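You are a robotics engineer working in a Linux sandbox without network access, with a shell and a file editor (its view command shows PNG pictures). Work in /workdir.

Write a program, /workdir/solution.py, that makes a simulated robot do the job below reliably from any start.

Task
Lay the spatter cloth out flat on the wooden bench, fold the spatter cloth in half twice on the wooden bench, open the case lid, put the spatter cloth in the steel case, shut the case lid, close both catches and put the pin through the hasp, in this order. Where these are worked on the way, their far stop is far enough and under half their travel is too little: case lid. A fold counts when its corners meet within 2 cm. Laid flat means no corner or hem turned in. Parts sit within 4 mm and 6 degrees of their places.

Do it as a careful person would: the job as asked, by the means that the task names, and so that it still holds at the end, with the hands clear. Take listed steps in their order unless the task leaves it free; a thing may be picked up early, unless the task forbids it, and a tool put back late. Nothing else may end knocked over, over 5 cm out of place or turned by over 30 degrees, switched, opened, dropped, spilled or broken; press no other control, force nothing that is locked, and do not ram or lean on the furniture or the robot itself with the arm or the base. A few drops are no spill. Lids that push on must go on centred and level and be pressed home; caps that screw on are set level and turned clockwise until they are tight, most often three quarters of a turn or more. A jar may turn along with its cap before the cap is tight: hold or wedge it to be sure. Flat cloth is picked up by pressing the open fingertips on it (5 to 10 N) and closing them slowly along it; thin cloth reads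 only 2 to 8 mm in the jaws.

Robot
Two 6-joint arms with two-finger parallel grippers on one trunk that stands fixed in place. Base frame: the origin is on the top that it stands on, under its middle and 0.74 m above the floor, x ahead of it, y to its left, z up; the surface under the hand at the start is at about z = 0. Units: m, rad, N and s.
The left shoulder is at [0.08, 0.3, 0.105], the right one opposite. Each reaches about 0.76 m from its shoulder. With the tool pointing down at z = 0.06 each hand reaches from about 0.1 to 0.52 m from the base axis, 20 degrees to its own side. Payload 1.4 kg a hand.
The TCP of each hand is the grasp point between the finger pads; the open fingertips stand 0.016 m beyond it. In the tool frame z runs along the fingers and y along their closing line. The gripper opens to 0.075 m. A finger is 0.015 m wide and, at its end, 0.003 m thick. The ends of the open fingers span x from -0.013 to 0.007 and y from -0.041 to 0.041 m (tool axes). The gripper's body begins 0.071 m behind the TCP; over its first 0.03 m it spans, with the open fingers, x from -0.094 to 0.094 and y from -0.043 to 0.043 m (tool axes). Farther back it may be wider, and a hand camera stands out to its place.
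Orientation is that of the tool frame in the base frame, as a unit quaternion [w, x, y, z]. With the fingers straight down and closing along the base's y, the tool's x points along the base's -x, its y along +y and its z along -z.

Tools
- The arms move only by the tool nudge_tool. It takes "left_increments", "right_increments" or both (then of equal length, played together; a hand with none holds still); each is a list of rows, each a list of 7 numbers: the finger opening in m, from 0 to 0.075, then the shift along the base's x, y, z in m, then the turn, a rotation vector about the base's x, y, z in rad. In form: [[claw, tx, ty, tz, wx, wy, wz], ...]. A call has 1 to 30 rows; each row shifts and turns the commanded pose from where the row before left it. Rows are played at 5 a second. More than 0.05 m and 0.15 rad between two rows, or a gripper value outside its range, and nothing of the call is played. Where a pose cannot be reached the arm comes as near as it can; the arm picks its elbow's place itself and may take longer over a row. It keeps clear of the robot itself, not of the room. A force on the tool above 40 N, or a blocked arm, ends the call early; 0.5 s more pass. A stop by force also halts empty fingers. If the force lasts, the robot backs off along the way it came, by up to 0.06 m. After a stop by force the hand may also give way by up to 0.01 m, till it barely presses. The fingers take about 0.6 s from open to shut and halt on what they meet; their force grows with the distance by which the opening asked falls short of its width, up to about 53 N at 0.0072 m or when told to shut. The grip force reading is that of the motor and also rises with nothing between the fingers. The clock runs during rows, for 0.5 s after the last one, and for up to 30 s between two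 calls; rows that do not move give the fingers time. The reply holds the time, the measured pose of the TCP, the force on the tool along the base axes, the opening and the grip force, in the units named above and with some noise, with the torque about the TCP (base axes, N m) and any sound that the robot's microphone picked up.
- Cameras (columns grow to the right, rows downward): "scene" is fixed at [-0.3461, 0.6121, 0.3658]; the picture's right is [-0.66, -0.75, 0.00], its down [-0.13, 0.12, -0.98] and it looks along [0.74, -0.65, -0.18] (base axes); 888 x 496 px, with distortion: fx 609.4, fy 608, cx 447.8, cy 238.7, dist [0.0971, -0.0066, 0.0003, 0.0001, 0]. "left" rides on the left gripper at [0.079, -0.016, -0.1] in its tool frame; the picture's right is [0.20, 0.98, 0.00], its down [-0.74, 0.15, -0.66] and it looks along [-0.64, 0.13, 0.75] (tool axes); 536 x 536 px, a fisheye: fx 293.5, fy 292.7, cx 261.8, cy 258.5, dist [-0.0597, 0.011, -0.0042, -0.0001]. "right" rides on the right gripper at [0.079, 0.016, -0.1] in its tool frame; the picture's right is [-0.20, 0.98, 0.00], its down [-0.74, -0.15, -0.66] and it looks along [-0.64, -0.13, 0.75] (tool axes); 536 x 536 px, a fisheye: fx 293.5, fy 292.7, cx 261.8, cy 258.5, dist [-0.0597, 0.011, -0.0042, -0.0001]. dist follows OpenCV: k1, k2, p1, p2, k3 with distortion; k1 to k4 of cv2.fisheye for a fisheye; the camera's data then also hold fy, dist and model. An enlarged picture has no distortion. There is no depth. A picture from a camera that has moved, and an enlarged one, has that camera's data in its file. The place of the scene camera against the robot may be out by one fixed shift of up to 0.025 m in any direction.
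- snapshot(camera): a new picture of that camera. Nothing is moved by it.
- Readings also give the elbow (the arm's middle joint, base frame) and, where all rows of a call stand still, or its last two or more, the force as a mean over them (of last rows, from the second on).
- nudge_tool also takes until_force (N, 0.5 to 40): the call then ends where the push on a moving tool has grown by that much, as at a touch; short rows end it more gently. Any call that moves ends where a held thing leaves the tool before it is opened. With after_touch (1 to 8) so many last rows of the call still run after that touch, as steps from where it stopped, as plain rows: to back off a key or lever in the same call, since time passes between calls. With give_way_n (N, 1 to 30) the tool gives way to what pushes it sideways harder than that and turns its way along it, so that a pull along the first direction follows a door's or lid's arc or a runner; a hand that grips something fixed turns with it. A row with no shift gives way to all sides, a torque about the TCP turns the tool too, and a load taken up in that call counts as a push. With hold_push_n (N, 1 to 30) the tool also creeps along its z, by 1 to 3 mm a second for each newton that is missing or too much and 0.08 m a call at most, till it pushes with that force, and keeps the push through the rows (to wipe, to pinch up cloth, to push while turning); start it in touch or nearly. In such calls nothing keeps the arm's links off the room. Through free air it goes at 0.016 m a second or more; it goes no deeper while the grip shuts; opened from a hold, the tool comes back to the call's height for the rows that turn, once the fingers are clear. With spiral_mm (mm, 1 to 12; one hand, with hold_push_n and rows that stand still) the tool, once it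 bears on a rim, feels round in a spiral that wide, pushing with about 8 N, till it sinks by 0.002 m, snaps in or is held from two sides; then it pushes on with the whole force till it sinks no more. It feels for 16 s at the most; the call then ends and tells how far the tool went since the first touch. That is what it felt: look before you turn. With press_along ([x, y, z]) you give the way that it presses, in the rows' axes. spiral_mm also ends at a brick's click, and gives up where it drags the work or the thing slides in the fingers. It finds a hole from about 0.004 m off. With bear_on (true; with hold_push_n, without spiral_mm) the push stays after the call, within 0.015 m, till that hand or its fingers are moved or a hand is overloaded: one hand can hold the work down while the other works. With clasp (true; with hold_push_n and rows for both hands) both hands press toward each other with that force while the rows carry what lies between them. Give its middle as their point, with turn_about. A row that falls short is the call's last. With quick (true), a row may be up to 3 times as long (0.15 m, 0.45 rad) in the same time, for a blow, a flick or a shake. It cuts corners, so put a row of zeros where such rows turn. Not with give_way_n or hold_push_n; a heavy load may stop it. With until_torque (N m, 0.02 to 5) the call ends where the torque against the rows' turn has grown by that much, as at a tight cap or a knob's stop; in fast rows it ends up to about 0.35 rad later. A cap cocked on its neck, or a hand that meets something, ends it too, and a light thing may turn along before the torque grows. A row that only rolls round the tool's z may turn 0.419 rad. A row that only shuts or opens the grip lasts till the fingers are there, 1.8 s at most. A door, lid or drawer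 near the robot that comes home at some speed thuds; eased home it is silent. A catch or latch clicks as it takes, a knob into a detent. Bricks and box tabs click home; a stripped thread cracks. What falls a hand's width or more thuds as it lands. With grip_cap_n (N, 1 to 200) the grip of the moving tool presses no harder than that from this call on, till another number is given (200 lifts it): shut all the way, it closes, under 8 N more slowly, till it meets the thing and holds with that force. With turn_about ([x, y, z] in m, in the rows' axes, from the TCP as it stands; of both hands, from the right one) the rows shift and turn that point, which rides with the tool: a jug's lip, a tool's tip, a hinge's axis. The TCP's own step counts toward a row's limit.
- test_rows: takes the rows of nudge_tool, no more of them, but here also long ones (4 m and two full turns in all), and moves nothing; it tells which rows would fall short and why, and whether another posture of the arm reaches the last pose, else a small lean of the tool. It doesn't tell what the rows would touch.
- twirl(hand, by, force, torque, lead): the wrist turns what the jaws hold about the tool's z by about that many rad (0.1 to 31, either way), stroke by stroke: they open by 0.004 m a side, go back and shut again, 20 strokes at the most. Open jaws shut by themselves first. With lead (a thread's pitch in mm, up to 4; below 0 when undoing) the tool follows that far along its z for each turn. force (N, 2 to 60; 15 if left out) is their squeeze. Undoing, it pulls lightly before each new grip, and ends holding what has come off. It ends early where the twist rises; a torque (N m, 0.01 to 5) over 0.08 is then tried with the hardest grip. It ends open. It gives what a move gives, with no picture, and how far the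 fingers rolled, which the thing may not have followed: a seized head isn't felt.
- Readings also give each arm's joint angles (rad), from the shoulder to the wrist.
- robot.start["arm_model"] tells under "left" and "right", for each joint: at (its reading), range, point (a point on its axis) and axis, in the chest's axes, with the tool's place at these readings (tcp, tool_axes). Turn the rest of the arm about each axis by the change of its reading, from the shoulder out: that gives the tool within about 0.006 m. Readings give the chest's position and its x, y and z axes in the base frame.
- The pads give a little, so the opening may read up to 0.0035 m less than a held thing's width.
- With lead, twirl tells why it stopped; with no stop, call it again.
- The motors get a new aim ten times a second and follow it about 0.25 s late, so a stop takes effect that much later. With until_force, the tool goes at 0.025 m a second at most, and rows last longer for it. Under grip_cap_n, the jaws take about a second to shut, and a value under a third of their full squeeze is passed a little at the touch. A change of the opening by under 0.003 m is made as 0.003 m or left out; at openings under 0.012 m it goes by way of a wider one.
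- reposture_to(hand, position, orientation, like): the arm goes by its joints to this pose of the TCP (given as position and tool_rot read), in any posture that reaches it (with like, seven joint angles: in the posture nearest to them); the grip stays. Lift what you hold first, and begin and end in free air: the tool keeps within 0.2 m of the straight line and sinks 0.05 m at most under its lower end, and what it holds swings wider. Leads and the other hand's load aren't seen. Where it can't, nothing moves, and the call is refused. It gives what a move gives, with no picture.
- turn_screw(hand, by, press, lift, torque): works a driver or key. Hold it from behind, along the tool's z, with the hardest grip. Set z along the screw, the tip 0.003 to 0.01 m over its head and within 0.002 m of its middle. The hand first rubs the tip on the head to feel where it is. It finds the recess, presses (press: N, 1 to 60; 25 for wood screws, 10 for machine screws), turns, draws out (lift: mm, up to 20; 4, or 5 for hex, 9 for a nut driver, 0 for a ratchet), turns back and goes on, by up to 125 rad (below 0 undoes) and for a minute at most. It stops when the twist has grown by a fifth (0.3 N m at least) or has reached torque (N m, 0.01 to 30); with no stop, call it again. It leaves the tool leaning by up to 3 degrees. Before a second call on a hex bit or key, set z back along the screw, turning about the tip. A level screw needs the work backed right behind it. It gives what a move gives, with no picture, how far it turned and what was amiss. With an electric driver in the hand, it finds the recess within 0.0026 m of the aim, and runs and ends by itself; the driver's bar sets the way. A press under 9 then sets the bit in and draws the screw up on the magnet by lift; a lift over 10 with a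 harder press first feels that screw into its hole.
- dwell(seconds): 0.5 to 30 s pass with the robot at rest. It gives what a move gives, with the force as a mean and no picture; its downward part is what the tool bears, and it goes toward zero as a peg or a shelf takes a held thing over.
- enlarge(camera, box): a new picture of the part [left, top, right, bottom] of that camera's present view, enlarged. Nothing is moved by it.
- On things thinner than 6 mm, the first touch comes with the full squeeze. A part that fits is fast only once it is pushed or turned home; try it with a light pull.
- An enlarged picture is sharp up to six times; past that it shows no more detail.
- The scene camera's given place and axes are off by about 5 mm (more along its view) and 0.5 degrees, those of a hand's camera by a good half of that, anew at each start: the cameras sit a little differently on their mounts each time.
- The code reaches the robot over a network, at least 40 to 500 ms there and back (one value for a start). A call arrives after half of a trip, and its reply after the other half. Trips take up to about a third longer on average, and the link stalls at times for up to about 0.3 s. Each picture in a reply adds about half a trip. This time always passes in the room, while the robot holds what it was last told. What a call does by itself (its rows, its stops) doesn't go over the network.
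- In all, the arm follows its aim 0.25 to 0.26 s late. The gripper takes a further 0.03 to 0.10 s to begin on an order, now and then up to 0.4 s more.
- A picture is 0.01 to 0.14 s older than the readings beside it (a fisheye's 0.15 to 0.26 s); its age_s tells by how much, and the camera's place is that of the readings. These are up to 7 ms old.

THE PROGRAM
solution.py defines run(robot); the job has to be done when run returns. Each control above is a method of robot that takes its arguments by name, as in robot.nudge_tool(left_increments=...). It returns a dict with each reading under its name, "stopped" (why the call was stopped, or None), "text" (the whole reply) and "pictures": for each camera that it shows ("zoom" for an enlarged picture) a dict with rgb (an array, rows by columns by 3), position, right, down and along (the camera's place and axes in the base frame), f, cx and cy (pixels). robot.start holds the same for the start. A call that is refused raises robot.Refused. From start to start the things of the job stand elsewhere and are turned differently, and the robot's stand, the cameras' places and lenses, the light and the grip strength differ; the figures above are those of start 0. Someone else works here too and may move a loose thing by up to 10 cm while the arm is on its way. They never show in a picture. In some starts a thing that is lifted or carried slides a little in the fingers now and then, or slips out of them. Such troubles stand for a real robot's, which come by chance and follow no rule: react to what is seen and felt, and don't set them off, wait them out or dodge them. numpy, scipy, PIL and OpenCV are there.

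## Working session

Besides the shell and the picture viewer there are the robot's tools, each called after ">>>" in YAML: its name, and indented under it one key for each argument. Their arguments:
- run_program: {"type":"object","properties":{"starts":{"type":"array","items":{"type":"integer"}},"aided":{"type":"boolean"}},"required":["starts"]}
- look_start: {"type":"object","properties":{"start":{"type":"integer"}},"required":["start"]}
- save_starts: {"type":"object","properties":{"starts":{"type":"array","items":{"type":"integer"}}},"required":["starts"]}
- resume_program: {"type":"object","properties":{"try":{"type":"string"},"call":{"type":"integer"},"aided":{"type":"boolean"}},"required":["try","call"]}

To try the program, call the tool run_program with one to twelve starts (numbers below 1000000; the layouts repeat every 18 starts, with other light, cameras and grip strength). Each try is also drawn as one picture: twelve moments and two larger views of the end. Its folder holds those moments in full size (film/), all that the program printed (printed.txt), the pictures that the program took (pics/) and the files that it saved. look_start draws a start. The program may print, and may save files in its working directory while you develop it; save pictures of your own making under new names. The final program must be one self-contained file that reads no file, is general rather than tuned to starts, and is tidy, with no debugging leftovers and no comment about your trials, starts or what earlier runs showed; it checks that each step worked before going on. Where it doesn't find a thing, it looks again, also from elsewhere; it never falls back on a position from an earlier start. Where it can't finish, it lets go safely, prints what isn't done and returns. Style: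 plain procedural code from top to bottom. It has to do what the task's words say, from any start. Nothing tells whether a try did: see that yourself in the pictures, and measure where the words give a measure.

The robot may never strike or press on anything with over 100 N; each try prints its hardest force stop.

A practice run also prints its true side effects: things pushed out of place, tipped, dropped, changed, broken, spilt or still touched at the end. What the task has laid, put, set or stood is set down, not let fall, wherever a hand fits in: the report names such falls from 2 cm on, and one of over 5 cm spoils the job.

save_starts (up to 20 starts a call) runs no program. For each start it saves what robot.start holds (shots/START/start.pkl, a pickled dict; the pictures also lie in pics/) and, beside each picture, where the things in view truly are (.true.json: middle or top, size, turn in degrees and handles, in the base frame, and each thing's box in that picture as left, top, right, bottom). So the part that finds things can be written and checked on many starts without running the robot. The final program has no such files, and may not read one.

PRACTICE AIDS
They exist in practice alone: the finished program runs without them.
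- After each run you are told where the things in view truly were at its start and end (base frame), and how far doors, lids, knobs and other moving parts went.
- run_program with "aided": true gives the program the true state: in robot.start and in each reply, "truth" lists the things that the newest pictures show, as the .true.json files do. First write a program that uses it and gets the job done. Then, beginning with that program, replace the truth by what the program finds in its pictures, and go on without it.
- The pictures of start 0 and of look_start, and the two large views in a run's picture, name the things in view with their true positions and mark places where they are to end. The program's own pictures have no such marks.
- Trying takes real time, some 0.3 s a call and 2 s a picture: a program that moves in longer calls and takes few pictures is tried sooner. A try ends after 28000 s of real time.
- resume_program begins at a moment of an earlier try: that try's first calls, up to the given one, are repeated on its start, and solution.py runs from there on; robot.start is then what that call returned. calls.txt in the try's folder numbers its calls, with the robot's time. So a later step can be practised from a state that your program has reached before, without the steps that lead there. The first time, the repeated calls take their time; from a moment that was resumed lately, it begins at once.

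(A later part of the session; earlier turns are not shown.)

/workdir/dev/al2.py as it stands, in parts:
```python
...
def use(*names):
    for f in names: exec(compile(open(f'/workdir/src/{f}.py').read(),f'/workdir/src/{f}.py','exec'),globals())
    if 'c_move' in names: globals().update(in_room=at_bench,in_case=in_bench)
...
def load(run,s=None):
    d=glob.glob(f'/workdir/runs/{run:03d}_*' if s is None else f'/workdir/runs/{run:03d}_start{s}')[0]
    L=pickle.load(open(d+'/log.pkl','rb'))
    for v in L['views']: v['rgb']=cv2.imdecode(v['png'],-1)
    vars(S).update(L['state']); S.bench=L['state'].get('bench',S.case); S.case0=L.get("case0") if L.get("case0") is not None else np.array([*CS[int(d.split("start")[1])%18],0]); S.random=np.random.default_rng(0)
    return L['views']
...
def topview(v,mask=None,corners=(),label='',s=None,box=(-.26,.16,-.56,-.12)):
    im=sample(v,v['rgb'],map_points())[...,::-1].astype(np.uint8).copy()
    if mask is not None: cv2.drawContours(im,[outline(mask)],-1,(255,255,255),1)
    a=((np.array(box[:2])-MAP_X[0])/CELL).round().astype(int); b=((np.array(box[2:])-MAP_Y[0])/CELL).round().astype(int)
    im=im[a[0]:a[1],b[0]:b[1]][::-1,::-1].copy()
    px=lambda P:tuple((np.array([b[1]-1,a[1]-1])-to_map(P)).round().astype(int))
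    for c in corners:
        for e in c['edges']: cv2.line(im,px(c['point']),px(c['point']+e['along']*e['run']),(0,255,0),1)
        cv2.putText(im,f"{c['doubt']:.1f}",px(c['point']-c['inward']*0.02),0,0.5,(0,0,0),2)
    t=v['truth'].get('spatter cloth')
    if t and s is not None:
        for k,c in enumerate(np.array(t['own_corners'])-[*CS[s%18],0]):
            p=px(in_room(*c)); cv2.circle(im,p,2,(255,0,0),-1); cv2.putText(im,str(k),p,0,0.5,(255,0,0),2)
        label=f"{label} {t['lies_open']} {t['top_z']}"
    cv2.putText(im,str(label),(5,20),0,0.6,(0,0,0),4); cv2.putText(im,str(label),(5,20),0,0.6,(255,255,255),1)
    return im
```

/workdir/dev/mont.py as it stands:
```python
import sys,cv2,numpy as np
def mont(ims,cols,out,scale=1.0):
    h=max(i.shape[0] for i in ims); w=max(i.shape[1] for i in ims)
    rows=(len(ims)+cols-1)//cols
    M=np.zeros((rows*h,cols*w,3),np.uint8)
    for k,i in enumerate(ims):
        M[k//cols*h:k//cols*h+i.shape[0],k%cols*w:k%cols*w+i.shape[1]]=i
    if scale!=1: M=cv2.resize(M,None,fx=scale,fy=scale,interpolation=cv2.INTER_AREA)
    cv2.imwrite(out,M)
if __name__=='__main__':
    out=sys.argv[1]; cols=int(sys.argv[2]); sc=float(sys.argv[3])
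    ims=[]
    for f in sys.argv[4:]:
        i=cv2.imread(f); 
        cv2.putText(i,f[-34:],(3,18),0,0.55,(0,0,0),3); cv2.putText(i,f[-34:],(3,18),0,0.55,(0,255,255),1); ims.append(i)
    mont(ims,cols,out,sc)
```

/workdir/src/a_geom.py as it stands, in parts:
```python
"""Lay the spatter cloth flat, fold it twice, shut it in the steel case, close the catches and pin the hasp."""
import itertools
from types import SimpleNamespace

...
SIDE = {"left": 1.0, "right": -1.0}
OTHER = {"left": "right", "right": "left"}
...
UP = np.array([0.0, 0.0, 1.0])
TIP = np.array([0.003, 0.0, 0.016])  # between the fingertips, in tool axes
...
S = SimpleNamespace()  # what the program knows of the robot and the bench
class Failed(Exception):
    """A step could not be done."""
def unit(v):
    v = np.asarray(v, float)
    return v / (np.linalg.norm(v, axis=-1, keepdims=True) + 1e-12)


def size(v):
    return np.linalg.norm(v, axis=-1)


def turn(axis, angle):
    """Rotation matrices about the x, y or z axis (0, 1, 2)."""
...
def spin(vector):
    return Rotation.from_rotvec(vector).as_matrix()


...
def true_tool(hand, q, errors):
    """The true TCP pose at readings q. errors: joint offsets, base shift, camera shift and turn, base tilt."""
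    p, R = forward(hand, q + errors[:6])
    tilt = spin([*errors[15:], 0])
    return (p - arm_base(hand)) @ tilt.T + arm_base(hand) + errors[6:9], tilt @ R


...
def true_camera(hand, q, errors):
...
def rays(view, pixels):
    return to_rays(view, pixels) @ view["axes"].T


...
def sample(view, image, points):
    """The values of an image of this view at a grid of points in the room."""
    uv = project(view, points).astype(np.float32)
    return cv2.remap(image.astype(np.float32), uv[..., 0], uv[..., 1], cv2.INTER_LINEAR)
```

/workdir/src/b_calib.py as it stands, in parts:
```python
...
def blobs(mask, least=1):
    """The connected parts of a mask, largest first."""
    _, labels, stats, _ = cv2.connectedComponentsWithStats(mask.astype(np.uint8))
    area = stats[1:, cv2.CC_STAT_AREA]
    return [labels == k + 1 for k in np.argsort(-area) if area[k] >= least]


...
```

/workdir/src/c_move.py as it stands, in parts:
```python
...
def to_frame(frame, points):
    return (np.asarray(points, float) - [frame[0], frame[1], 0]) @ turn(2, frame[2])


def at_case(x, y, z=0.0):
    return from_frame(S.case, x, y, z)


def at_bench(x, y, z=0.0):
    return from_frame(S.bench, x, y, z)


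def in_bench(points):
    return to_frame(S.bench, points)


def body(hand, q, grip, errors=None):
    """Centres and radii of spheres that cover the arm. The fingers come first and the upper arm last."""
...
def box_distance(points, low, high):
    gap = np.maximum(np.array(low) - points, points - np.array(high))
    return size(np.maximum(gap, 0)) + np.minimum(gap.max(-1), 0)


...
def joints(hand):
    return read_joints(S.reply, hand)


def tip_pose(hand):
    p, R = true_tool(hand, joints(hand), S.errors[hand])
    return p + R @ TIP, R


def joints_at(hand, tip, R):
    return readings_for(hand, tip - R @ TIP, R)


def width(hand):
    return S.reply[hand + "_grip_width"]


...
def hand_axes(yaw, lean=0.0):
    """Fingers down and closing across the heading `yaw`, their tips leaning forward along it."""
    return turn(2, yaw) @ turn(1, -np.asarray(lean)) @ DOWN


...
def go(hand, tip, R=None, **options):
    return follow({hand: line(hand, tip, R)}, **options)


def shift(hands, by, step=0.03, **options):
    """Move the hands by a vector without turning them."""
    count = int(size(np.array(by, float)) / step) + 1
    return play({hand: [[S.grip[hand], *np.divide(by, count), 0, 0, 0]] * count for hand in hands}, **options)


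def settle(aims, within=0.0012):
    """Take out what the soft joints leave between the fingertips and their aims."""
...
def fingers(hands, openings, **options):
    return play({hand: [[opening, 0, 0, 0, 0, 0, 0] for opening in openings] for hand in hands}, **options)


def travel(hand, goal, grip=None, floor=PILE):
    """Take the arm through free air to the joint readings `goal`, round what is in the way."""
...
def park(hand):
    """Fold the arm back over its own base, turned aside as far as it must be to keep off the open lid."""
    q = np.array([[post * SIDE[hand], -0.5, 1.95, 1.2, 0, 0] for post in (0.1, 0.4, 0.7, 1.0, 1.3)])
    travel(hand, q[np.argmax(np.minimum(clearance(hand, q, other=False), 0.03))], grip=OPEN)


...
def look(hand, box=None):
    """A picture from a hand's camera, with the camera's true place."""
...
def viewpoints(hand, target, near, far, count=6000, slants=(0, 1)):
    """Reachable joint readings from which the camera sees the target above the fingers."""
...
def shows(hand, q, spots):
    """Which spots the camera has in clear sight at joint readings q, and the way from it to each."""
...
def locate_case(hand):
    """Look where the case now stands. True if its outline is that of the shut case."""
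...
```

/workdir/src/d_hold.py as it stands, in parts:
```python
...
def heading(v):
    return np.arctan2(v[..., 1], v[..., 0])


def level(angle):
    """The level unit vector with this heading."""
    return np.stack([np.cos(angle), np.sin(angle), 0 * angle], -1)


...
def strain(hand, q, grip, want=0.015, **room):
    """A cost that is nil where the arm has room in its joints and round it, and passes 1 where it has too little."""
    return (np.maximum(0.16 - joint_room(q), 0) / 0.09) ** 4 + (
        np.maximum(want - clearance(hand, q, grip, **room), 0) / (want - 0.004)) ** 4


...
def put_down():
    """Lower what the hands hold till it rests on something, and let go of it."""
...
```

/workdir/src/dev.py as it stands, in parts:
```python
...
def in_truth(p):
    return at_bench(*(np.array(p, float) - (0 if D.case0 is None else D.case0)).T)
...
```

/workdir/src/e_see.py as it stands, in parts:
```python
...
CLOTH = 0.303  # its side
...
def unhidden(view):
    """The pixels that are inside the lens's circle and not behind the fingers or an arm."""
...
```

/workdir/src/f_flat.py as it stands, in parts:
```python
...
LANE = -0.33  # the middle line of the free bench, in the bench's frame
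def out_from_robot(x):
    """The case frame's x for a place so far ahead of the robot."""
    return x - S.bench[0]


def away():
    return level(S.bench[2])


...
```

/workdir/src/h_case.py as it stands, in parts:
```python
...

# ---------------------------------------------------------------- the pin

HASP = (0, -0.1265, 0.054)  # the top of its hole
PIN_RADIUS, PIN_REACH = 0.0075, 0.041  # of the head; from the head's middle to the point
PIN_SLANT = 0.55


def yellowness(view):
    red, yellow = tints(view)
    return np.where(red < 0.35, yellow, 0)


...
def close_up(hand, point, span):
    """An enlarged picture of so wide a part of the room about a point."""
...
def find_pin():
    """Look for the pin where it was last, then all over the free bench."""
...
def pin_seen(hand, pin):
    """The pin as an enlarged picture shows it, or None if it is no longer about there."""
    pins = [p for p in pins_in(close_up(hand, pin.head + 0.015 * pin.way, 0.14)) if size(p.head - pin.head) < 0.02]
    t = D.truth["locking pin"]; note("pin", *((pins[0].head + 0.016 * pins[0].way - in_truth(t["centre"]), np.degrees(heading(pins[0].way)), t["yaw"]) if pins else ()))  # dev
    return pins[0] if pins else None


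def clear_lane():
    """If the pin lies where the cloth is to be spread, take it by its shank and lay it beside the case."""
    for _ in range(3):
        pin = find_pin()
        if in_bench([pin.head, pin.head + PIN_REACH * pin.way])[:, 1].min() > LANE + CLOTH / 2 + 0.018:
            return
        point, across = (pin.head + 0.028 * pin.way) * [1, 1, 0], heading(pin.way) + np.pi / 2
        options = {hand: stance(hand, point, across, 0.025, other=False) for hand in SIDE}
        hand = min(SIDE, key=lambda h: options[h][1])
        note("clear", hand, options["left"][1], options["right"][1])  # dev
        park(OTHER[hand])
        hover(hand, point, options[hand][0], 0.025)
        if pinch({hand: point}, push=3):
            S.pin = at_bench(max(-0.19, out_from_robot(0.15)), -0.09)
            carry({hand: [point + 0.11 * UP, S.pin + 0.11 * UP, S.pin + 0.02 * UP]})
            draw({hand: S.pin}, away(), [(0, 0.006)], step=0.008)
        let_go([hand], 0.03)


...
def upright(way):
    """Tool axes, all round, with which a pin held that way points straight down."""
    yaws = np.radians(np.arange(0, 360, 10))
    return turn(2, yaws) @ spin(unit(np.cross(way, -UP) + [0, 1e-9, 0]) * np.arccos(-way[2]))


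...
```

View /workdir/dev/a.png

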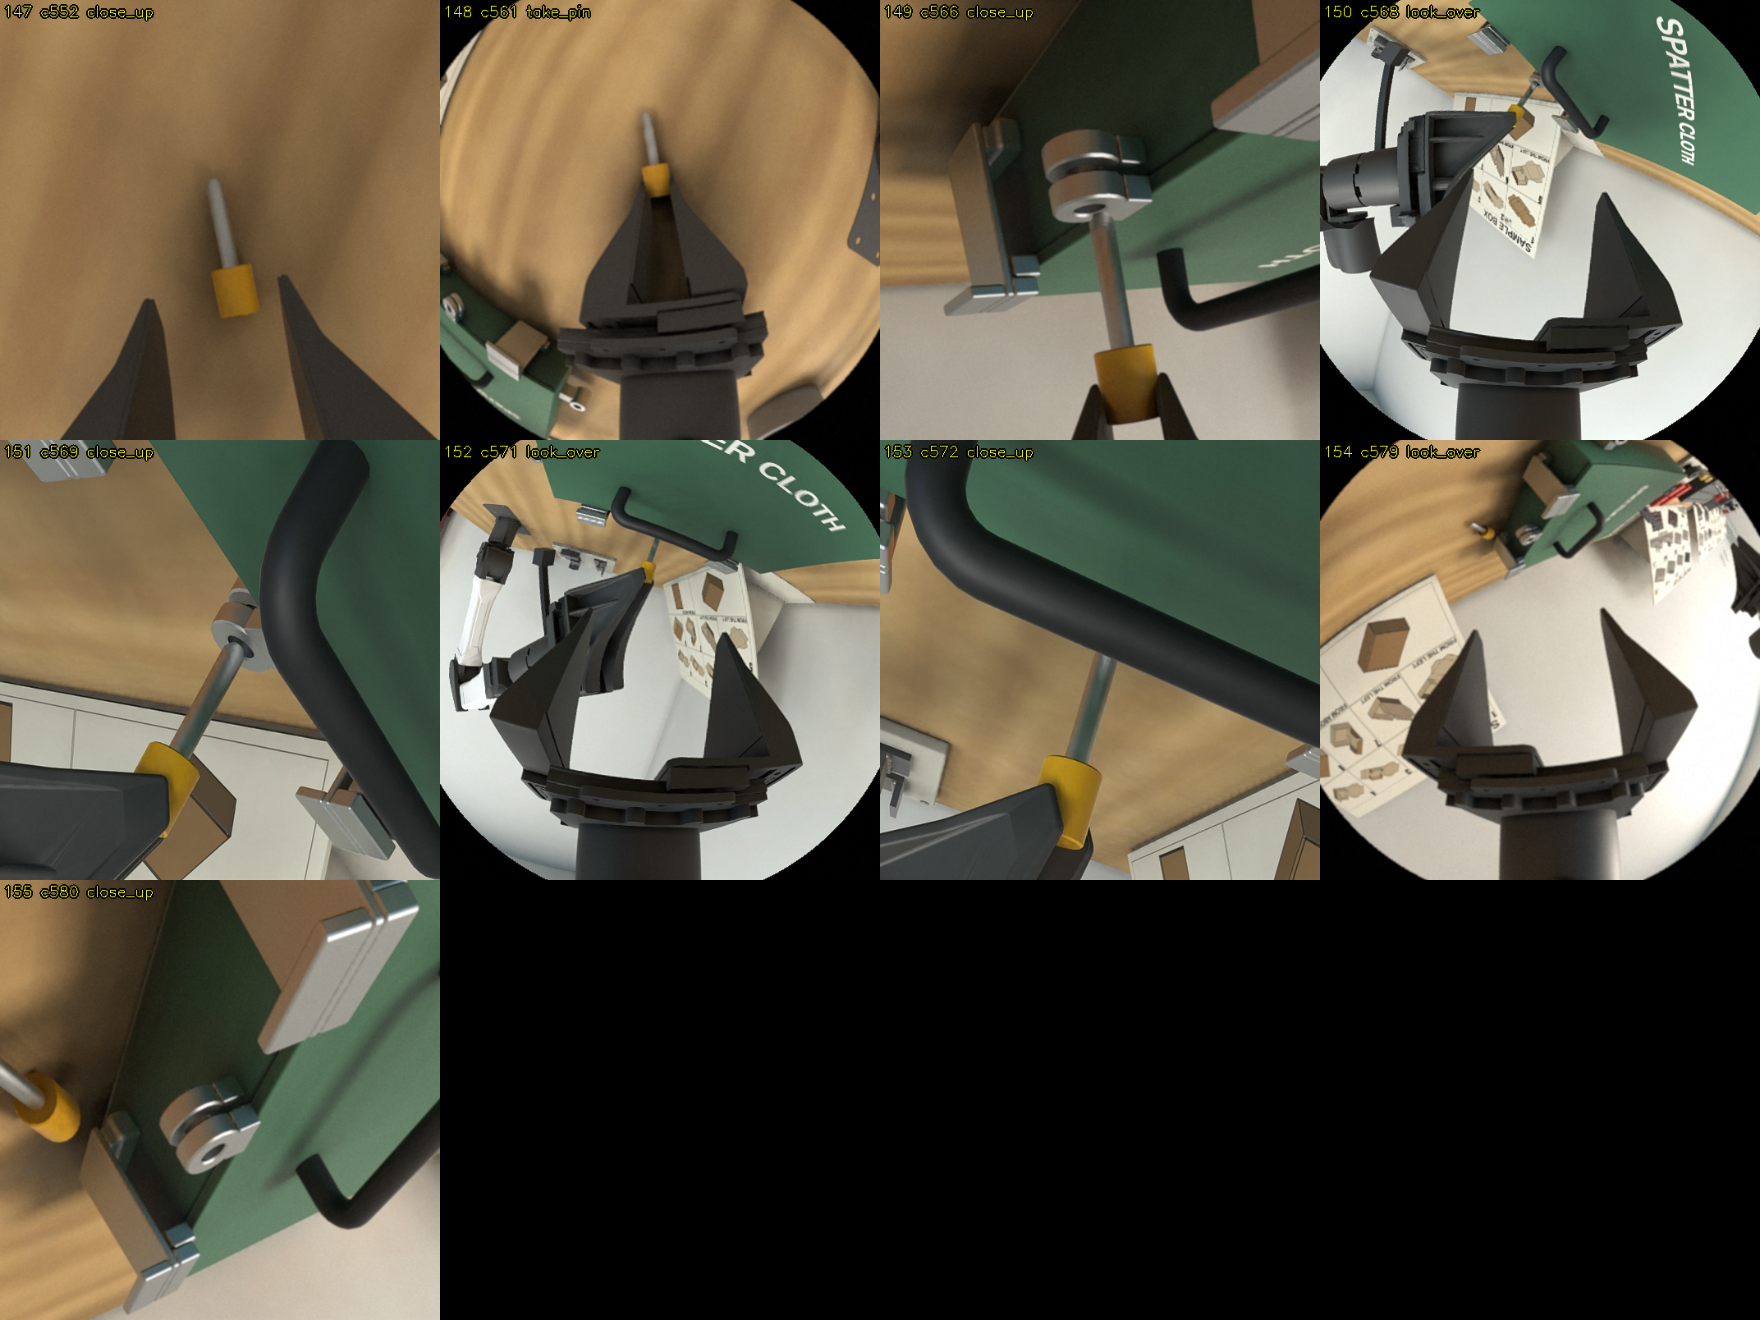

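```bash
cd /workdir
cat src/b_calib.py | head -60; cat > /tmp/v.py <<'E'
exec(open('/workdir/dev/al2.py').read()); use('b_calib','c_move','d_hold','e_see','f_flat','h_case')
V=load(28,108); ims=[]; S.case=V[149]['case']
for i in (149,151,155):
    v=V[i]; hole=at_case(*HASP); aside=unit(np.cross(hole-v['eye'],UP))
    u=np.arange(-.02,.02,.0001); z=np.arange(.06,-.02,-.0001)
    ims.append(sample(v,v['rgb'],hole+z[:,None,None]*UP+u[:,None]*aside)[...,::-1].astype(np.uint8))
    a=np.cross(UP,aside); im=sample(v,v['rgb'],hole+u[::-1,None,None]*a+u[:,None]*aside)[...,::-1].astype(np.uint8).copy()
    ims[-1]=np.r_[ims[-1],im]; print(v['rgb'].shape,v['f'],v['eye']-hole)
cv2.imwrite('/workdir/dev/a.png',cv2.resize(np.concatenate(ims,1),None,fx=.8,fy=.8))
E
python3 /tmp/v.py; grep -h "\] clear " runs/028_start*/log.txt
```

```text
# ---------------------------------------------------------------- finding the case and the arms' errors

CASE_HALF, CASE_TOP = 0.112, 0.054
ERROR_SPREAD = np.r_[np.radians([0.4, 0.7, 0.9, 2.5, 1.8, 2.3]), 0.012, 0.005, 0.005,
                     [0.003] * 3, np.radians([0.3, 0.3, 0.3, 0.3, 0.9])]


def blobs(mask, least=1):
    """The connected parts of a mask, largest first."""
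    _, labels, stats, _ = cv2.connectedComponentsWithStats(mask.astype(np.uint8))
    area = stats[1:, cv2.CC_STAT_AREA]
    return [labels == k + 1 for k in np.argsort(-area) if area[k] >= least]


def outline(mask):
    return max(cv2.findContours(mask.astype(np.uint8), cv2.RETR_EXTERNAL, cv2.CHAIN_APPROX_NONE)[0], key=len)[:, 0]


def greenness(rgb):
    rgb = rgb.astype(np.float32)
    return (rgb[..., 1] - rgb[..., 0]) / (rgb.mean(-1) + 20)


def case_mask(view):
    parts = blobs(cv2.GaussianBlur(greenness(view["rgb"]), (0, 0), 1) > 0.14, 1500)
    return parts[0] if parts else None


def case_outline(view):
    """Camera rays along the line where the green case stands out against the wood."""
    mask = case_mask(view)
    if mask is None:
        return np.zeros((0, 3))
    line = outline(mask).astype(float)
    along = unit(np.roll(line, -5, 0) - np.roll(line, 5, 0))[::4]
    line, out = line[::4], along[:, ::-1] * [-1, 1]
    steps = np.arange(-4, 5.01, 0.5)
    probes = (line[:, None] + out[:, None] * steps[:, None])[..., ::-1].transpose(2, 0, 1)
    red, green = (map_coordinates(view["rgb"][..., k].astype(float), probes, order=1) for k in (0, 1))
    tint = green - red
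    inside, outside = tint[:, :3].mean(1), tint[:, -3:].mean(1)
    good = (inside > 4 + 0.1 * green[:, 1]) & (outside < -3 - 0.06 * red[:, -2])
    good &= size(line - [view["cx"], view["cy"]]) < 275
    share = np.clip((tint[good] - outside[good, None]) / (inside - outside)[good, None], 0, 1)
    return to_rays(view, line[good] + out[good] * (steps[0] + 0.5 * (share.sum(1, keepdims=True) - 0.5)))


def outline_miss(eye, directions, case):
    """The angle by which each ray passes outside the shut case at (x, y, yaw)."""
    R = turn(2, case[2])
    half = np.array([CASE_HALF, CASE_HALF, CASE_TOP / 2])
    eye, directions = (eye - [case[0], case[1], half[2]]) @ R, directions @ R
    planes = []
    for i, j, k in ((0, 1, 2), (1, 2, 0), (2, 0, 1)):
        for a, b in ((1, 1), (1, -1), (-1, 1), (-1, -1)):
            if (a * eye[i] > half[i]) != (b * eye[j] > half[j]):
                normal = np.zeros(3)
                normal[i], normal[j] = a * abs(b * half[j] - eye[j]), b * abs(a * half[i] - eye[i])
(536, 536, 3) 676.3 [-0.1188 -0.0818  0.0437]
(536, 536, 3) 991.1 [-0.1365  0.1823  0.0997]
(536, 536, 3) 979.3 [-0.1759 -0.1372  0.0837]
[52 t=85 w=134] clear left 0.0001768 0.01003
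[56 t=90 w=140] clear right 1.696 0.4452
[72 t=112 w=171] clear right 0.2755 0.06255
[58 t=86 w=138] clear right 3.394 2.148
```

View /workdir/dev/a.png

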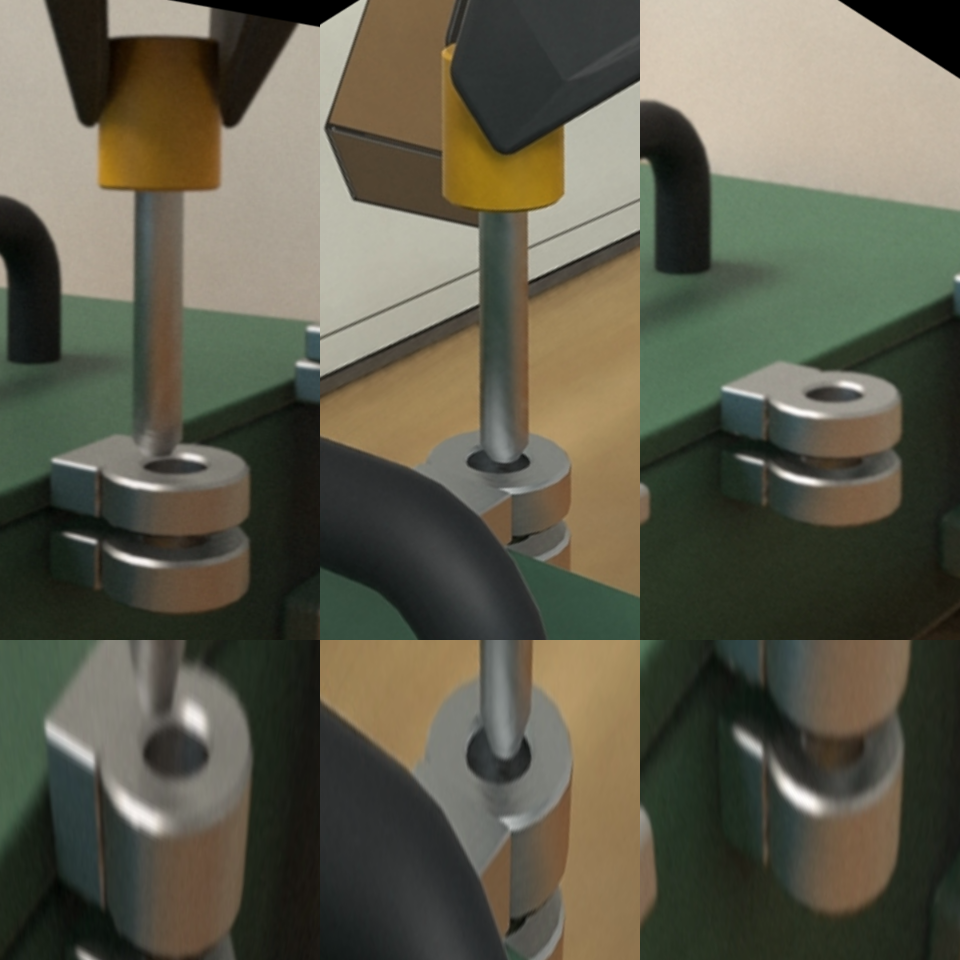

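```bash
cd /workdir; cp src/h_case.py src/old/h_case_28.py; cp src/g_fold.py src/old/g_fold_33.py; python3 - <<'E'
s=open('/workdir/src/h_case.py').read()
head,pin=s.split("\n\n# ---------------------------------------------------------------- the pin\n")
open('/workdir/src/h_case.py','w').write(head)
keep=pin[:pin.index("def clear_lane")]
new='''def grip_cost(hand, tips, R):
    """The cost of standing at these places with these tool axes, and of coming down on them."""
    cost = 0
    for rise in (0, 0.05):
        q = joints_at(hand, tips + rise * UP, R)
        cost = cost + strain(hand, q, 0.03, 0.01, other=False) + 0.02 * np.nan_to_num((q[..., 4:] ** 2).sum(-1))
    return cost


def head_grip(head, way):
    """The right hand's place and axes for a slanting grip in which the pin can be stood upright."""
    return head * [1, 1, 0] + 0.005 * way + 0.005 * UP, hand_axes(heading(-way), -PIN_SLANT)


def shank_grip(head, way, along=0.027, skew=0.0, lean=0.0):
    """A hand's place and axes for a grip across the pin's shank."""
    R = hand_axes(heading(way) + skew, lean)
    return (head + along * way + 0.005 * R[..., 0]) * [1, 1, 0] + 0.01 * abs(lean) * UP, R


def take_pin(hand, pin, grip):
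    """Close a hand on the pin, at the place that `grip` gives for it, and lift it. True if it is then held."""
    tip, R = grip(pin.head, pin.way)
    park(OTHER[hand])
    travel(hand, joints_at(hand, tip + 0.05 * UP, R), grip=0.03, floor=0.03)
    seen = pin_seen(hand, pin)
    if seen is None or seen.way @ pin.way < 0.9:
        return False
    tip, R = grip(seen.head, seen.way)
    go(hand, tip + 0.02 * UP, R, step=0.02)
    settle({hand: tip + 0.018 * UP}, 0.001)
    shift([hand], -0.016 * UP, 0.008)
    settle({hand: tip + 0.001 * UP}, 0.0015)
    fingers([hand], [0.024, 0.018, 0.012, 0.006, 0, 0, 0])
    S.held[hand] = tip_pose(hand)[1]
    look(hand)  # dev
    shift([hand], 0.05 * UP, 0.015)
    return holds_pin(hand)


def holds_pin(hand):
    return S.grip[hand] == 0 and 0.002 < width(hand) < 0.02


def set_down(hand, tip, R):
    """Lay the held pin on the bench."""
    travel(hand, joints_at(hand, tip + 0.05 * UP, R), floor=0.025)
    go(hand, tip + 0.014 * UP, R, step=0.015)
    settle({hand: tip + 0.012 * UP}, 0.002)
    shift([hand], -0.01 * UP, 0.006)
    settle({hand: tip + 0.001 * UP}, 0.002)
    fingers([hand], [0.012, 0.018, 0.024, 0.03])
    shift([hand], 0.07 * UP, 0.02)


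def move_pin(pin, heads, ways, costs):
    """Take the pin by its shank and lay it as it costs least, of these places and ways."""
    grips = list(itertools.product((0.027, 0.036), (0, np.pi, -0.5, 0.5, np.pi - 0.5, np.pi + 0.5), np.arange(-0.6, 0.61, 0.2)))
    options = []
    for hand in SIDE:
        firsts = [grip_cost(hand, *shank_grip(pin.head, pin.way, *g)) + 30 * g[0] + 3 * np.sin(g[1]) ** 2 + g[2] ** 2 for g in grips]
        for k in np.argsort(firsts)[:6]:
            along, skew, lean = grips[k]
            tips, R = shank_grip(heads, ways, along, np.pi * round(skew / np.pi), lean)
            totals = firsts[k] + grip_cost(hand, tips, R) + costs
            best = np.argmin(totals)
            options.append((totals[best], hand, grips[k], tips[best], R[best], heads[best]))
    cost, hand, grip, tip, R, head = min(options, key=lambda option: option[0])
    note("move_pin", hand, cost, grip, in_bench(pin.head), in_bench(head))  # dev
    if take_pin(hand, pin, lambda *seen: shank_grip(*seen, *grip)):
        set_down(hand, tip, R)
        S.pin = head


def pin_places(xs, ys):
    """Places in the bench's frame, each with the pin turned all round."""
    x, y, yaw = (a.ravel() for a in np.meshgrid(xs, ys, np.radians(np.arange(0, 360, 15))))
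    return at_bench(x, y, PIN_RADIUS), level(yaw)


def clear_lane():
    """If the pin lies where the cloth is to be spread, lay it beside the case."""
    for _ in range(4):
        pin = find_pin()
        if in_bench([pin.head, pin.head + PIN_REACH * pin.way])[:, 1].min() > LANE + CLOTH / 2 + 0.018:
            return
        heads, ways = pin_places([max(-0.19, out_from_robot(0.14))], [-0.08, -0.04, 0])
        with another_try():
            move_pin(pin, heads, ways, np.maximum(ways @ away(), 0))


def bring_pin(pin):
    """Lay the pin where the right hand can take it by its head, or at least by its shank."""
    heads, ways = pin_places(out_from_robot(np.array([0.17, 0.22, 0.27, 0.32])), [-0.3, -0.26, -0.22, -0.17])
    by_head = sum(grip_cost("right", *head_grip(heads, ways @ turn(2, off))) for off in (-0.25, 0, 0.25))
    by_shank = 3 + grip_cost("right", *shank_grip(heads, ways))
    move_pin(pin, heads, ways, np.minimum(by_head, by_shank))


def hole_in(view, aside):
    """Where a view shows the hasp's hole, dark within its ring; None if it does not."""
    steps, ahead = np.arange(-0.03, 0.03, 0.0002), np.cross(UP, aside)
    points = at_case(*HASP) + steps[:, None, None] * ahead + steps[70:-70, None] * aside
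    shade = np.log(sample(view, view["rgb"].min(-1), points) + 20)
    x, y = np.mgrid[-36:37, -36:37] * 0.0002
    ring = abs(np.hypot(x, y) - 0.0058) < 0.001
    parts = [np.hypot(x, y) < 0.0038] + [ring & (side > 0.004) for side in (x, -x, y, -y)]
    hole, *round_it = (cv2.filter2D(shade, -1, part.astype(np.float32) / part.sum()) for part in parts)
    score = (np.min(round_it, 0) + np.mean(round_it, 0)) / 2 - hole
    note("hole", score.max(), np.unravel_index(np.argmax(score), score.shape))  # dev
    return points[np.unravel_index(np.argmax(score), score.shape)] if score.max() > 0.15 else None


def shank_in(view, aside):
    """Where along `aside` the line of the hanging pin's shank meets the hasp's top, and its slope."""
    heights, steps, fits = np.arange(0.016, 0.036, 0.0004), np.arange(-0.016, 0.016, 0.0001), []
    colours = np.log(view["rgb"].astype(np.float32) + 20)
    for slope in np.arange(-0.35, 0.351, 0.01):
        points = at_case(*HASP) + heights[:, None, None] * (UP + slope * aside) + steps[:, None] * aside
        band = sample(view, colours, points)
        edges = np.sqrt(size(band[:, 6:] - band[:, :-6])).mean(0)
        pairs = np.minimum(edges[60:], edges[:-60]) + 0.3 * (edges[60:] + edges[:-60])
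        fits.append((pairs.max() - 0.1 * slope ** 2, steps[33 + np.argmax(pairs)], slope))
    note("shank", *max(fits))  # dev
    return max(fits)[1:]


def watch_hasp():
    """Bring the left camera to where it sees the hasp across the right camera's line of sight."""
    hole = at_case(*HASP)
    q = viewpoints("left", hole, 0.18, 0.36, 16000, (0.7, 1.3))
    clear, ways = shows("left", q, hole + np.array([[0, 0, 0], [0, 0, 0.015]]))
    sight = to_frame(S.case, hole - np.linspace(0, 1, 30)[:, None] * ways[:, :1])
    handle = box_distance(sight, [-0.052, -0.072, 0], [0.052, -0.058, 0.088]).min(1)
    other = unit((hole - true_camera("right", joints("right"), S.errors["right"])[0]) * [1, 1, 0])
    across = abs(np.cross(unit(ways[:, 0] * [1, 1, 0]), other)[:, 2])
    worth = clear.all(1) * np.clip(handle / 0.02, 0, 1) * across / (0.3 + size(ways[:, 0]))
    note("watch", worth.max(), across[np.argmax(worth)], ways[np.argmax(worth), 0])  # dev
    travel("left", q[np.argmax(worth)])


def aim_pin():
    """Set the hanging pin upright over the hole, as both cameras show them. Returns the hole as the left one sees it."""
    for _ in range(6):
        sights = []
        for hand in ("right", "left"):
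            view = close_up(hand, at_case(*HASP) + 0.016 * UP, 0.075)
            aside = unit(np.cross(at_case(*HASP) - view["eye"], UP))
            hole, (offset, slope) = hole_in(view, aside), shank_in(view, aside)
            if hole is None or not holds_pin("right"):
                return None
            sights.append([*aside, (hole - at_case(*HASP)) @ aside - offset, slope])
        miss, lean = np.linalg.lstsq(np.array(sights)[:, :3], np.array(sights)[:, 3:], rcond=None)[0].T
        note("aim", miss, lean, "truth", in_truth(D.truth["locking pin"]["centre"]) - in_truth(np.array(D.truth["steel case"]["centre"]) * [1, 1, 0] + turn(2, np.radians(D.truth["steel case"]["yaw"])) @ HASP), D.truth["locking pin"].get("tilt"))  # dev
        if size(miss) < 0.001 and size(lean) < 0.07:
            return hole
        tip, R = tip_pose("right")
        if size(lean) > 0.05:
            miss -= 0.05 * lean
            go("right", tip + miss, spin(np.cross(lean, UP)) @ R, step=0.005)
        settle({"right": (tip + miss) * [1, 1, 0] + PIN_HOVER * UP}, 0.0005)
    return None


def lower_pin():
    """Lower the aimed pin. True if it went through the hasp; if it met something, it is raised again."""
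    above = tip_pose("right")[0] * [1, 1, 0] + PIN_HOVER * UP
    for depth in (0.004, 0.009, 0.015, 0.025, 0.036):
        aim = above - depth * UP
        settle({"right": aim}, 0.0008 + 0.04 * depth)
        if tip_pose("right")[0][2] > aim[2] + 0.004:
            note("blocked at", depth, tip_pose("right")[0] - aim)  # dev
            shift(["right"], 0.015 * UP + depth * UP, 0.01)
            settle({"right": above})
            return False
    return True


def stand_pin():
    """Carry the pin, held by its head, to hang upright over the hasp."""
    way = unit(S.held["right"].T @ np.cross(S.held["right"][:, 1], UP))
    way *= np.sign(way[0])
    R = turn(2, np.radians(np.arange(0, 360, 10))) @ spin(unit(np.cross(way, -UP)) * np.arccos(-way[2]))
    tips = at_case(*HASP[:2]) + 0.003 * R[:, :, 2] * [1, 1, 0] + (PIN_HOVER - 0.036) * UP
    q = joints_at("right", tips, R)
    centres, radii = body("right", q, 0.03)
    close = radii + 0.008 - box_distance(to_frame(S.case, centres), [-0.112, -0.14, 0], [0.112, 0.12, 0.065])
    cost = sum(strain("right", joints_at("right", tips + z * UP, R), 0.03, 0.01, case=False, other=False) for z in (0, 0.07))
    cost += np.nan_to_num(2000 * (np.maximum(close[:, 6:], 0) ** 2).sum(1) + 0.05 * (q[:, 4:] ** 2).sum(1), nan=1e6)
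    tip, R = tips[np.argmin(cost)] + 0.036 * UP, R[np.argmin(cost)]
    note("insert", cost.min(), R[:, 2], R[:, 0])  # dev
    travel("right", joints_at("right", tip + 0.035 * UP, R), floor=0.025)
    go("right", tip + 0.006 * UP, R, step=0.012)
    settle({"right": tip})


def sits_on(hole):
    """True if the left camera shows the pin's head right on this hole."""
    head = hole + 0.009 * UP
    view = close_up("left", head, 0.09)
    note("sits", [size(np.cross(rays(view, np.argwhere(part).mean(0)[::-1]), head - view["eye"])) for part in blobs(yellowness(view) > 0.55, 200)[:3]], in_truth(D.truth["locking pin"]["centre"]) - at_case(*HASP), D.truth["locking pin"].get("tilt"))  # dev
    return any(size(np.cross(rays(view, np.argwhere(part).mean(0)[::-1]), head - view["eye"])) < 0.006
               for part in blobs(yellowness(view) > 0.55, 200)[:3])


def insert_pin(pin):
    """Take the pin by its head and put it through the hasp. True if it is seen to sit there."""
    locate_case("right")
    if not take_pin("right", pin, head_grip):
        return False
    stand_pin()
    for _ in range(5):
        if not holds_pin("right"):
            return False
        watch_hasp()
        hole = aim_pin()
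        if hole is not None and lower_pin():
            fingers(["right"], [0.018, 0.03, 0.03])
            shift(["right"], 0.02 * UP - 0.06 * tip_pose("right")[1][:, 2], 0.02)
            return sits_on(hole)
    park("left")
    shift(["right"], 0.03 * UP)
    set_down("right", *head_grip(pin.head, pin.way))
    return False


def pin_the_hasp():
    for _ in range(12):
        pin = find_pin()
        with another_try():
            if grip_cost("right", *head_grip(pin.head, pin.way)) > 1:
                bring_pin(pin)
            elif insert_pin(pin):
                return
    raise Failed("the pin is not through the hasp")
'''
keep=keep.replace("PIN_SLANT = 0.55\n","PIN_SLANT = 0.55\nPIN_HOVER = 0.102  # the fingertips' height when the pin's point hangs just clear of the hasp\n")
open('/workdir/src/i_pin.py','w').write("\n\n# ---------------------------------------------------------------- the pin\n"+keep+new)
s=open('/workdir/src/d_hold.py').read()
s+='''

@contextlib.contextmanager
def another_try():
    """If the steps within fail, put down what is held and go on."""
    try:
        yield
    except Failed:
        note("FAILED", traceback.format_exc()[-400:])  # dev
        put_down()
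'''
open('/workdir/src/d_hold.py','w').write(s)
s=open('/workdir/src/a_geom.py').read().replace("import itertools\n","import contextlib\nimport itertools\n"); open('/workdir/src/a_geom.py','w').write(s)
E
cat > /tmp/v.py <<'E'
exec(open('/workdir/dev/al2.py').read()); use('b_calib','c_move','d_hold','e_see','f_flat','h_case','i_pin')
def note(*a): print(*a)
V=load(28,108); ims=[]; S.case=V[149]['case']; sights=[]
for i in (149,151,155):
    v=V[i]; aside=unit(np.cross(at_case(*HASP)-v['eye'],UP)); t=time.time()
    h=hole_in(v,aside); o,sl=shank_in(v,aside); print(h-at_case(*HASP),(h-at_case(*HASP))@aside,o,sl,time.time()-t)
    sights.append([*aside,(h-at_case(*HASP))@aside-o,sl])
print(np.linalg.lstsq(np.array(sights)[:2, :3], np.array(sights)[:2, 3:], rcond=None)[0].T)
E
python3 /tmp/v.py; cat /tmp/g.py /tmp/s6.py | head -60; grep -E "^\[56[3-5] " runs/028_start108/log.txt | cut -c1-150
```

```text
hole 0.59117126 (np.int64(177), np.int64(87))
shank 1.1906016008758544 -0.0005000000000000941 0.010000000000000342
[0.0052 0.0019 0.    ] 0.001399999999980414 -0.0005000000000000941 0.010000000000000342 0.09906148910522461
hole 0.43395138 (np.int64(177), np.int64(91))
shank 1.286130203475952 0.0031999999999998835 -0.009999999999999676
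[ 0.0015 -0.0056  0.    ] 0.002199999999980492 0.0031999999999998835 -0.009999999999999676 0.09213948249816895
hole 0.4101286 (np.int64(173), np.int64(100))
shank 0.7218204411888123 -0.011900000000000025 -0.08999999999999975
[ 0.0061 -0.0003  0.    ] 0.003999999999963917 -0.011900000000000025 -0.08999999999999975 0.08988690376281738
[[ 0.002  -0.001   0.    ]
 [ 0.0142 -0.0023  0.    ]]
exec(open('/workdir/dev/fake.py').read().split("if __name__")[0])
exec(compile(open('/workdir/solution.py').read(),'/workdir/solution.py','exec')); os.chdir('/tmp')
import re
cal=pickle.load(open('/workdir/dev/cal2.pkl','rb'))
for n in map(int,sys.argv[2:]):
    TXT.clear(); f=Fake(n); f.truth.append(dict(name='steel case',top=[*CS[n],0],yaw=0)); D.case0=None; robot=Proxy(f); begin(robot); D.start=n
    S.case=S.bench=np.array([*CS[n],0.]); S.errors={h:np.array(cal[n if n in cal else 0][h]) for h in SIDE}
    for h in SIDE: park(h)
    S.near={h:near_edge(h) for h in SIDE}
    t=time.time()
    try: exec(open(sys.argv[1]).read())
    except Exception: traceback.print_exc()
    print(n,'sim',round(f.t),'cpu',round(time.time()-t))
    for l in TXT:
        if '    ' not in l[:32] and not re.search('view|span|pinched|corner_near|bottom|STATE|pin\\?',l): print(re.sub(r'^\[[^]]*\]','',l)[:150])
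def holds(h): return True
def fakemask(x0,x1,y0,y1):
    m=np.zeros((len(MAP_X),len(MAP_Y)),np.uint8); m[np.ix_((MAP_X>x0)&(MAP_X<x1),(MAP_Y>y0)&(MAP_Y<y1))]=1; return m
def tent_miss(*a): return 0
x1=min(out_from_robot(.45),.11)
print(_first(fakemask(x1-.3,x1,-.483,-.18))); park('left')
x0=min(out_from_robot(.445),.105)-.21
fold_second(fakemask(x0,x0+.15,-.483,-.18))
S.lid_open=True; park('left'); note('park',joints('left'),clearance('left',joints('left')))
take_edge(at_bench(out_from_robot(.35),-.48),level(np.pi/2),.045,.14,.003); lay_in_case(.125,0)
[563 t=994 w=2017]     pin_the_hasp/insert_pin/travel r 21 tip [0.0005,-0.1282,0.1443] F [-0.6,-0.8,-0.1] w 0.0136 52.8 
[564 t=995 w=2019]     pin_the_hasp/insert_pin/go r 3 tip [-0.0013,-0.1248,0.1072] F [-1.2,-1.4,-0.2] w 0.0136 53.4 
[565 t=996 w=2020]     pin_the_hasp/insert_pin/settle r 1 tip [0.0006,-0.1257,0.1007] F [0.2,1.0,1.0] w 0.0136 52.7 
```

```bash
cd /workdir; cat > /tmp/v.py <<'E'
exec(open('/workdir/dev/al2.py').read()); use('b_calib','c_move','d_hold','e_see')
ims=[]
def rect(v,tip,way,lab):
    g=np.arange(.18,-.18,-.001); P=tip*[1,1,0]+.001*UP+g[:,None,None]*way+g[:,None]*np.cross(UP,way)
    im=sample(v,v['rgb'],P)[...,::-1].astype(np.uint8).copy(); im[sample(v,unhidden(v),P)<.5]//=2
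    for c in at_bench(*(np.array(v['truth']['spatter cloth']['own_corners'])-S.case0).T):
        cv2.circle(im,(int(180-1000*(c-tip)@np.cross(UP,way)),int(180-1000*(c-tip)@way)),2,(255,0,0),-1)
    cv2.circle(im,(180,180),3,(0,255,0),-1); cv2.putText(im,lab,(3,20),0,.6,(255,255,255),2); ims.append(im)
for s in (0,108,115,118):
    V=load(33,s); k=[i for i,v in enumerate(V) if v.get('tag')=='tent2'][:2]
    for i in k: v=V[i]; rect(v,v['tips'][v['hand']],v['way'],f"{s} {v['hand']}")
for r in (36,38,40,41):
    V=load(r)
    for v in V:
        if v.get('tag')=='tent':
            p,R=true_tool('right',v['q'],S.errors['right']); rect(v,p+R@TIP,unit(R[:,1]*[1,1,0])*-np.sign(R[1,1]),f'run {r}')
mont(ims,4,'/workdir/dev/a.png',1.0)
E
python3 /tmp/v.py
```

```text
(no output)
```

View /workdir/dev/a.png

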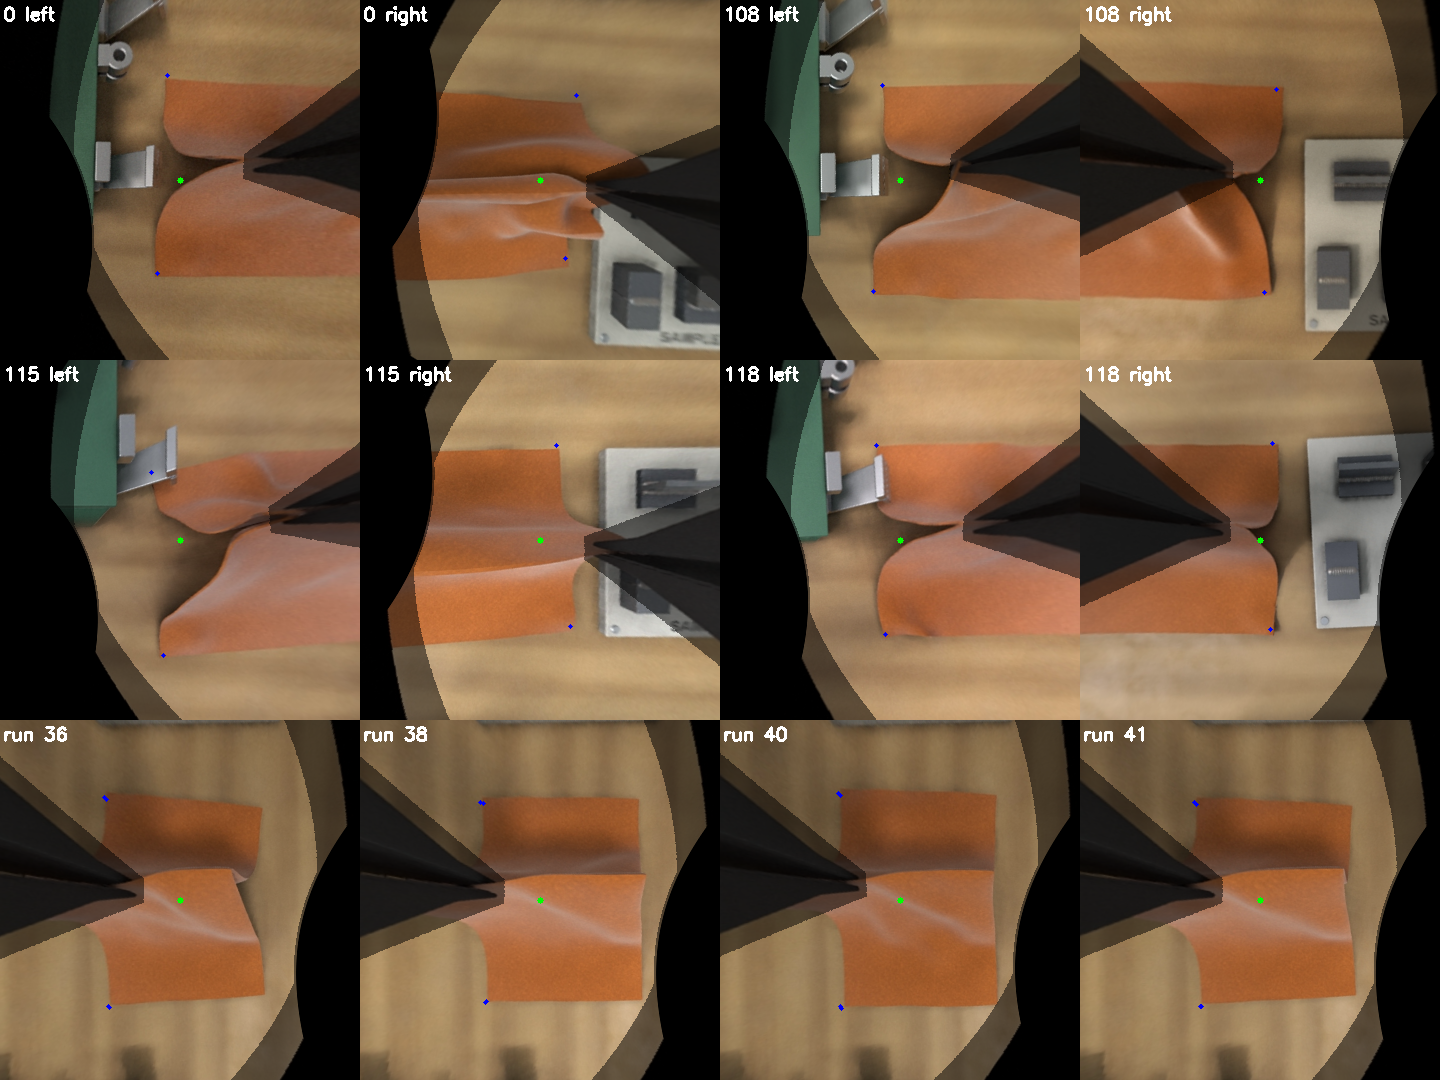

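```bash
cd /workdir; cat > /tmp/t1.py <<'E'
exec(open('/workdir/dev/al2.py').read()); use('b_calib','c_move','d_hold','e_see')
def TC(v): return at_bench(*(np.array(v['truth']['spatter cloth']['own_corners'])-S.case0).T)
for run in (33,):
  for d in sorted(glob.glob(f'/workdir/runs/{run:03d}_*')):
    s=int(d.split('start')[1]); V=load(run,s)
    for i,v in enumerate(V):
        if v.get('tag')=='tent2':
            h=v['hand']; way=v['way']
            P=[u for u in V[max(i-6,0):i] if u.get('hand')==h and 'pinch' in u['where']][-2:]
            out=[]
            for u in P+[v]:
                p,R=true_tool(h,u['q'],S.errors[h]); t=p+R@TIP; C=TC(u); k=np.argsort(size((C-t)[:,:2]))[:2]; e=np.sort((C[k]-t)@way)*1000
                out+=[f"{e[0]:5.0f} {e[1]:4.0f} |"]
            print(f'{s:4d} {h:5s}',*out,f"d {e.sum():.0f}", 'inset', (1000*(C[k]-t)@np.cross(UP,way)*SIDE[h]).round(), 'y', in_bench(t)[:2].round(3))
E
python3 /tmp/t1.py
```

```text
   0 left   -149  153 |  -128  139 |   -93  105 | d 12 inset [23. 12.] y [-0.077 -0.201]
   0 right  -156  146 |  -107  116 |   -78   85 | d 6 inset [25. 36.] y [-0.069 -0.457]
  10 left   -153  150 |  -128  131 |   -96  102 | d 7 inset [21. 20.] y [-0.127 -0.2  ]
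  10 right  -150  147 |  -124  126 |   -90   98 | d 7 inset [25. 26.] y [-0.127 -0.459]
 108 left   -158  146 |  -144  125 |  -111   95 | d -17 inset [17. 26.] y [-0.071 -0.196]
 108 right  -153  144 |  -135  111 |  -113   90 | d -22 inset [17.  5.] y [-0.071 -0.469]
 108 left   -158  143 |  -124  116 |   -98   72 | d -27 inset [10. 23.] y [-0.071 -0.193]
 108 right  -156  144 |  -127  103 |   -97   66 | d -30 inset [24.  5.] y [-0.07  -0.467]
 112 left   -158  148 |  -131  135 |  -106  103 | d -3 inset [24. 22.] y [-0.124 -0.196]
 112 right  -151  141 |  -131  127 |   -99   97 | d -2 inset [14.  5.] y [-0.119 -0.466]
 115 left   -147  145 |  -136  103 |  -116   67 | d -49 inset [28. 17.] y [-0.127 -0.194]
 115 right  -152  150 |  -127  135 |   -87   94 | d 8 inset [30. 17.] y [-0.126 -0.451]
 115 left   -150  151 |  -106  103 |   -72   38 | d -34 inset [23. 35.] y [-0.128 -0.198]
 115 right  -152  149 |  -126  128 |   -89   91 | d 3 inset [15. 11.] y [-0.126 -0.454]
 115 left   -152  148 |  -116  112 |  -103   79 | d -24 inset [26. 16.] y [-0.129 -0.191]
 115 right  -154  150 |  -129  134 |   -90   95 | d 5 inset [29. 21.] y [-0.125 -0.451]
 118 left   -155  148 |  -131  130 |   -95   94 | d -1 inset [15. 23.] y [-0.115 -0.194]
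 118 right  -151  149 |  -126  135 |   -89   96 | d 7 inset [11. 13.] y [-0.129 -0.46 ]
   4 left   -151  154 |  -128  131 |   -99  105 | d 6 inset [20. 18.] y [-0.131 -0.199]
   4 right  -150  149 |  -123  131 |   -88   99 | d 11 inset [12. 15.] y [-0.125 -0.47 ]
   7 left   -155  144 |  -134  112 |  -104   79 | d -25 inset [24. 24.] y [-0.121 -0.198]
   7 right  -146  148 |  -126  125 |  -100   99 | d -2 inset [7. 8.] y [-0.126 -0.472]
   7 left   -154  142 |  -143  111 |  -118   80 | d -38 inset [22.  7.] y [-0.125 -0.19 ]
   7 right  -148  150 |  -126  132 |   -89   95 | d 6 inset [24. 14.] y [-0.127 -0.459]
```

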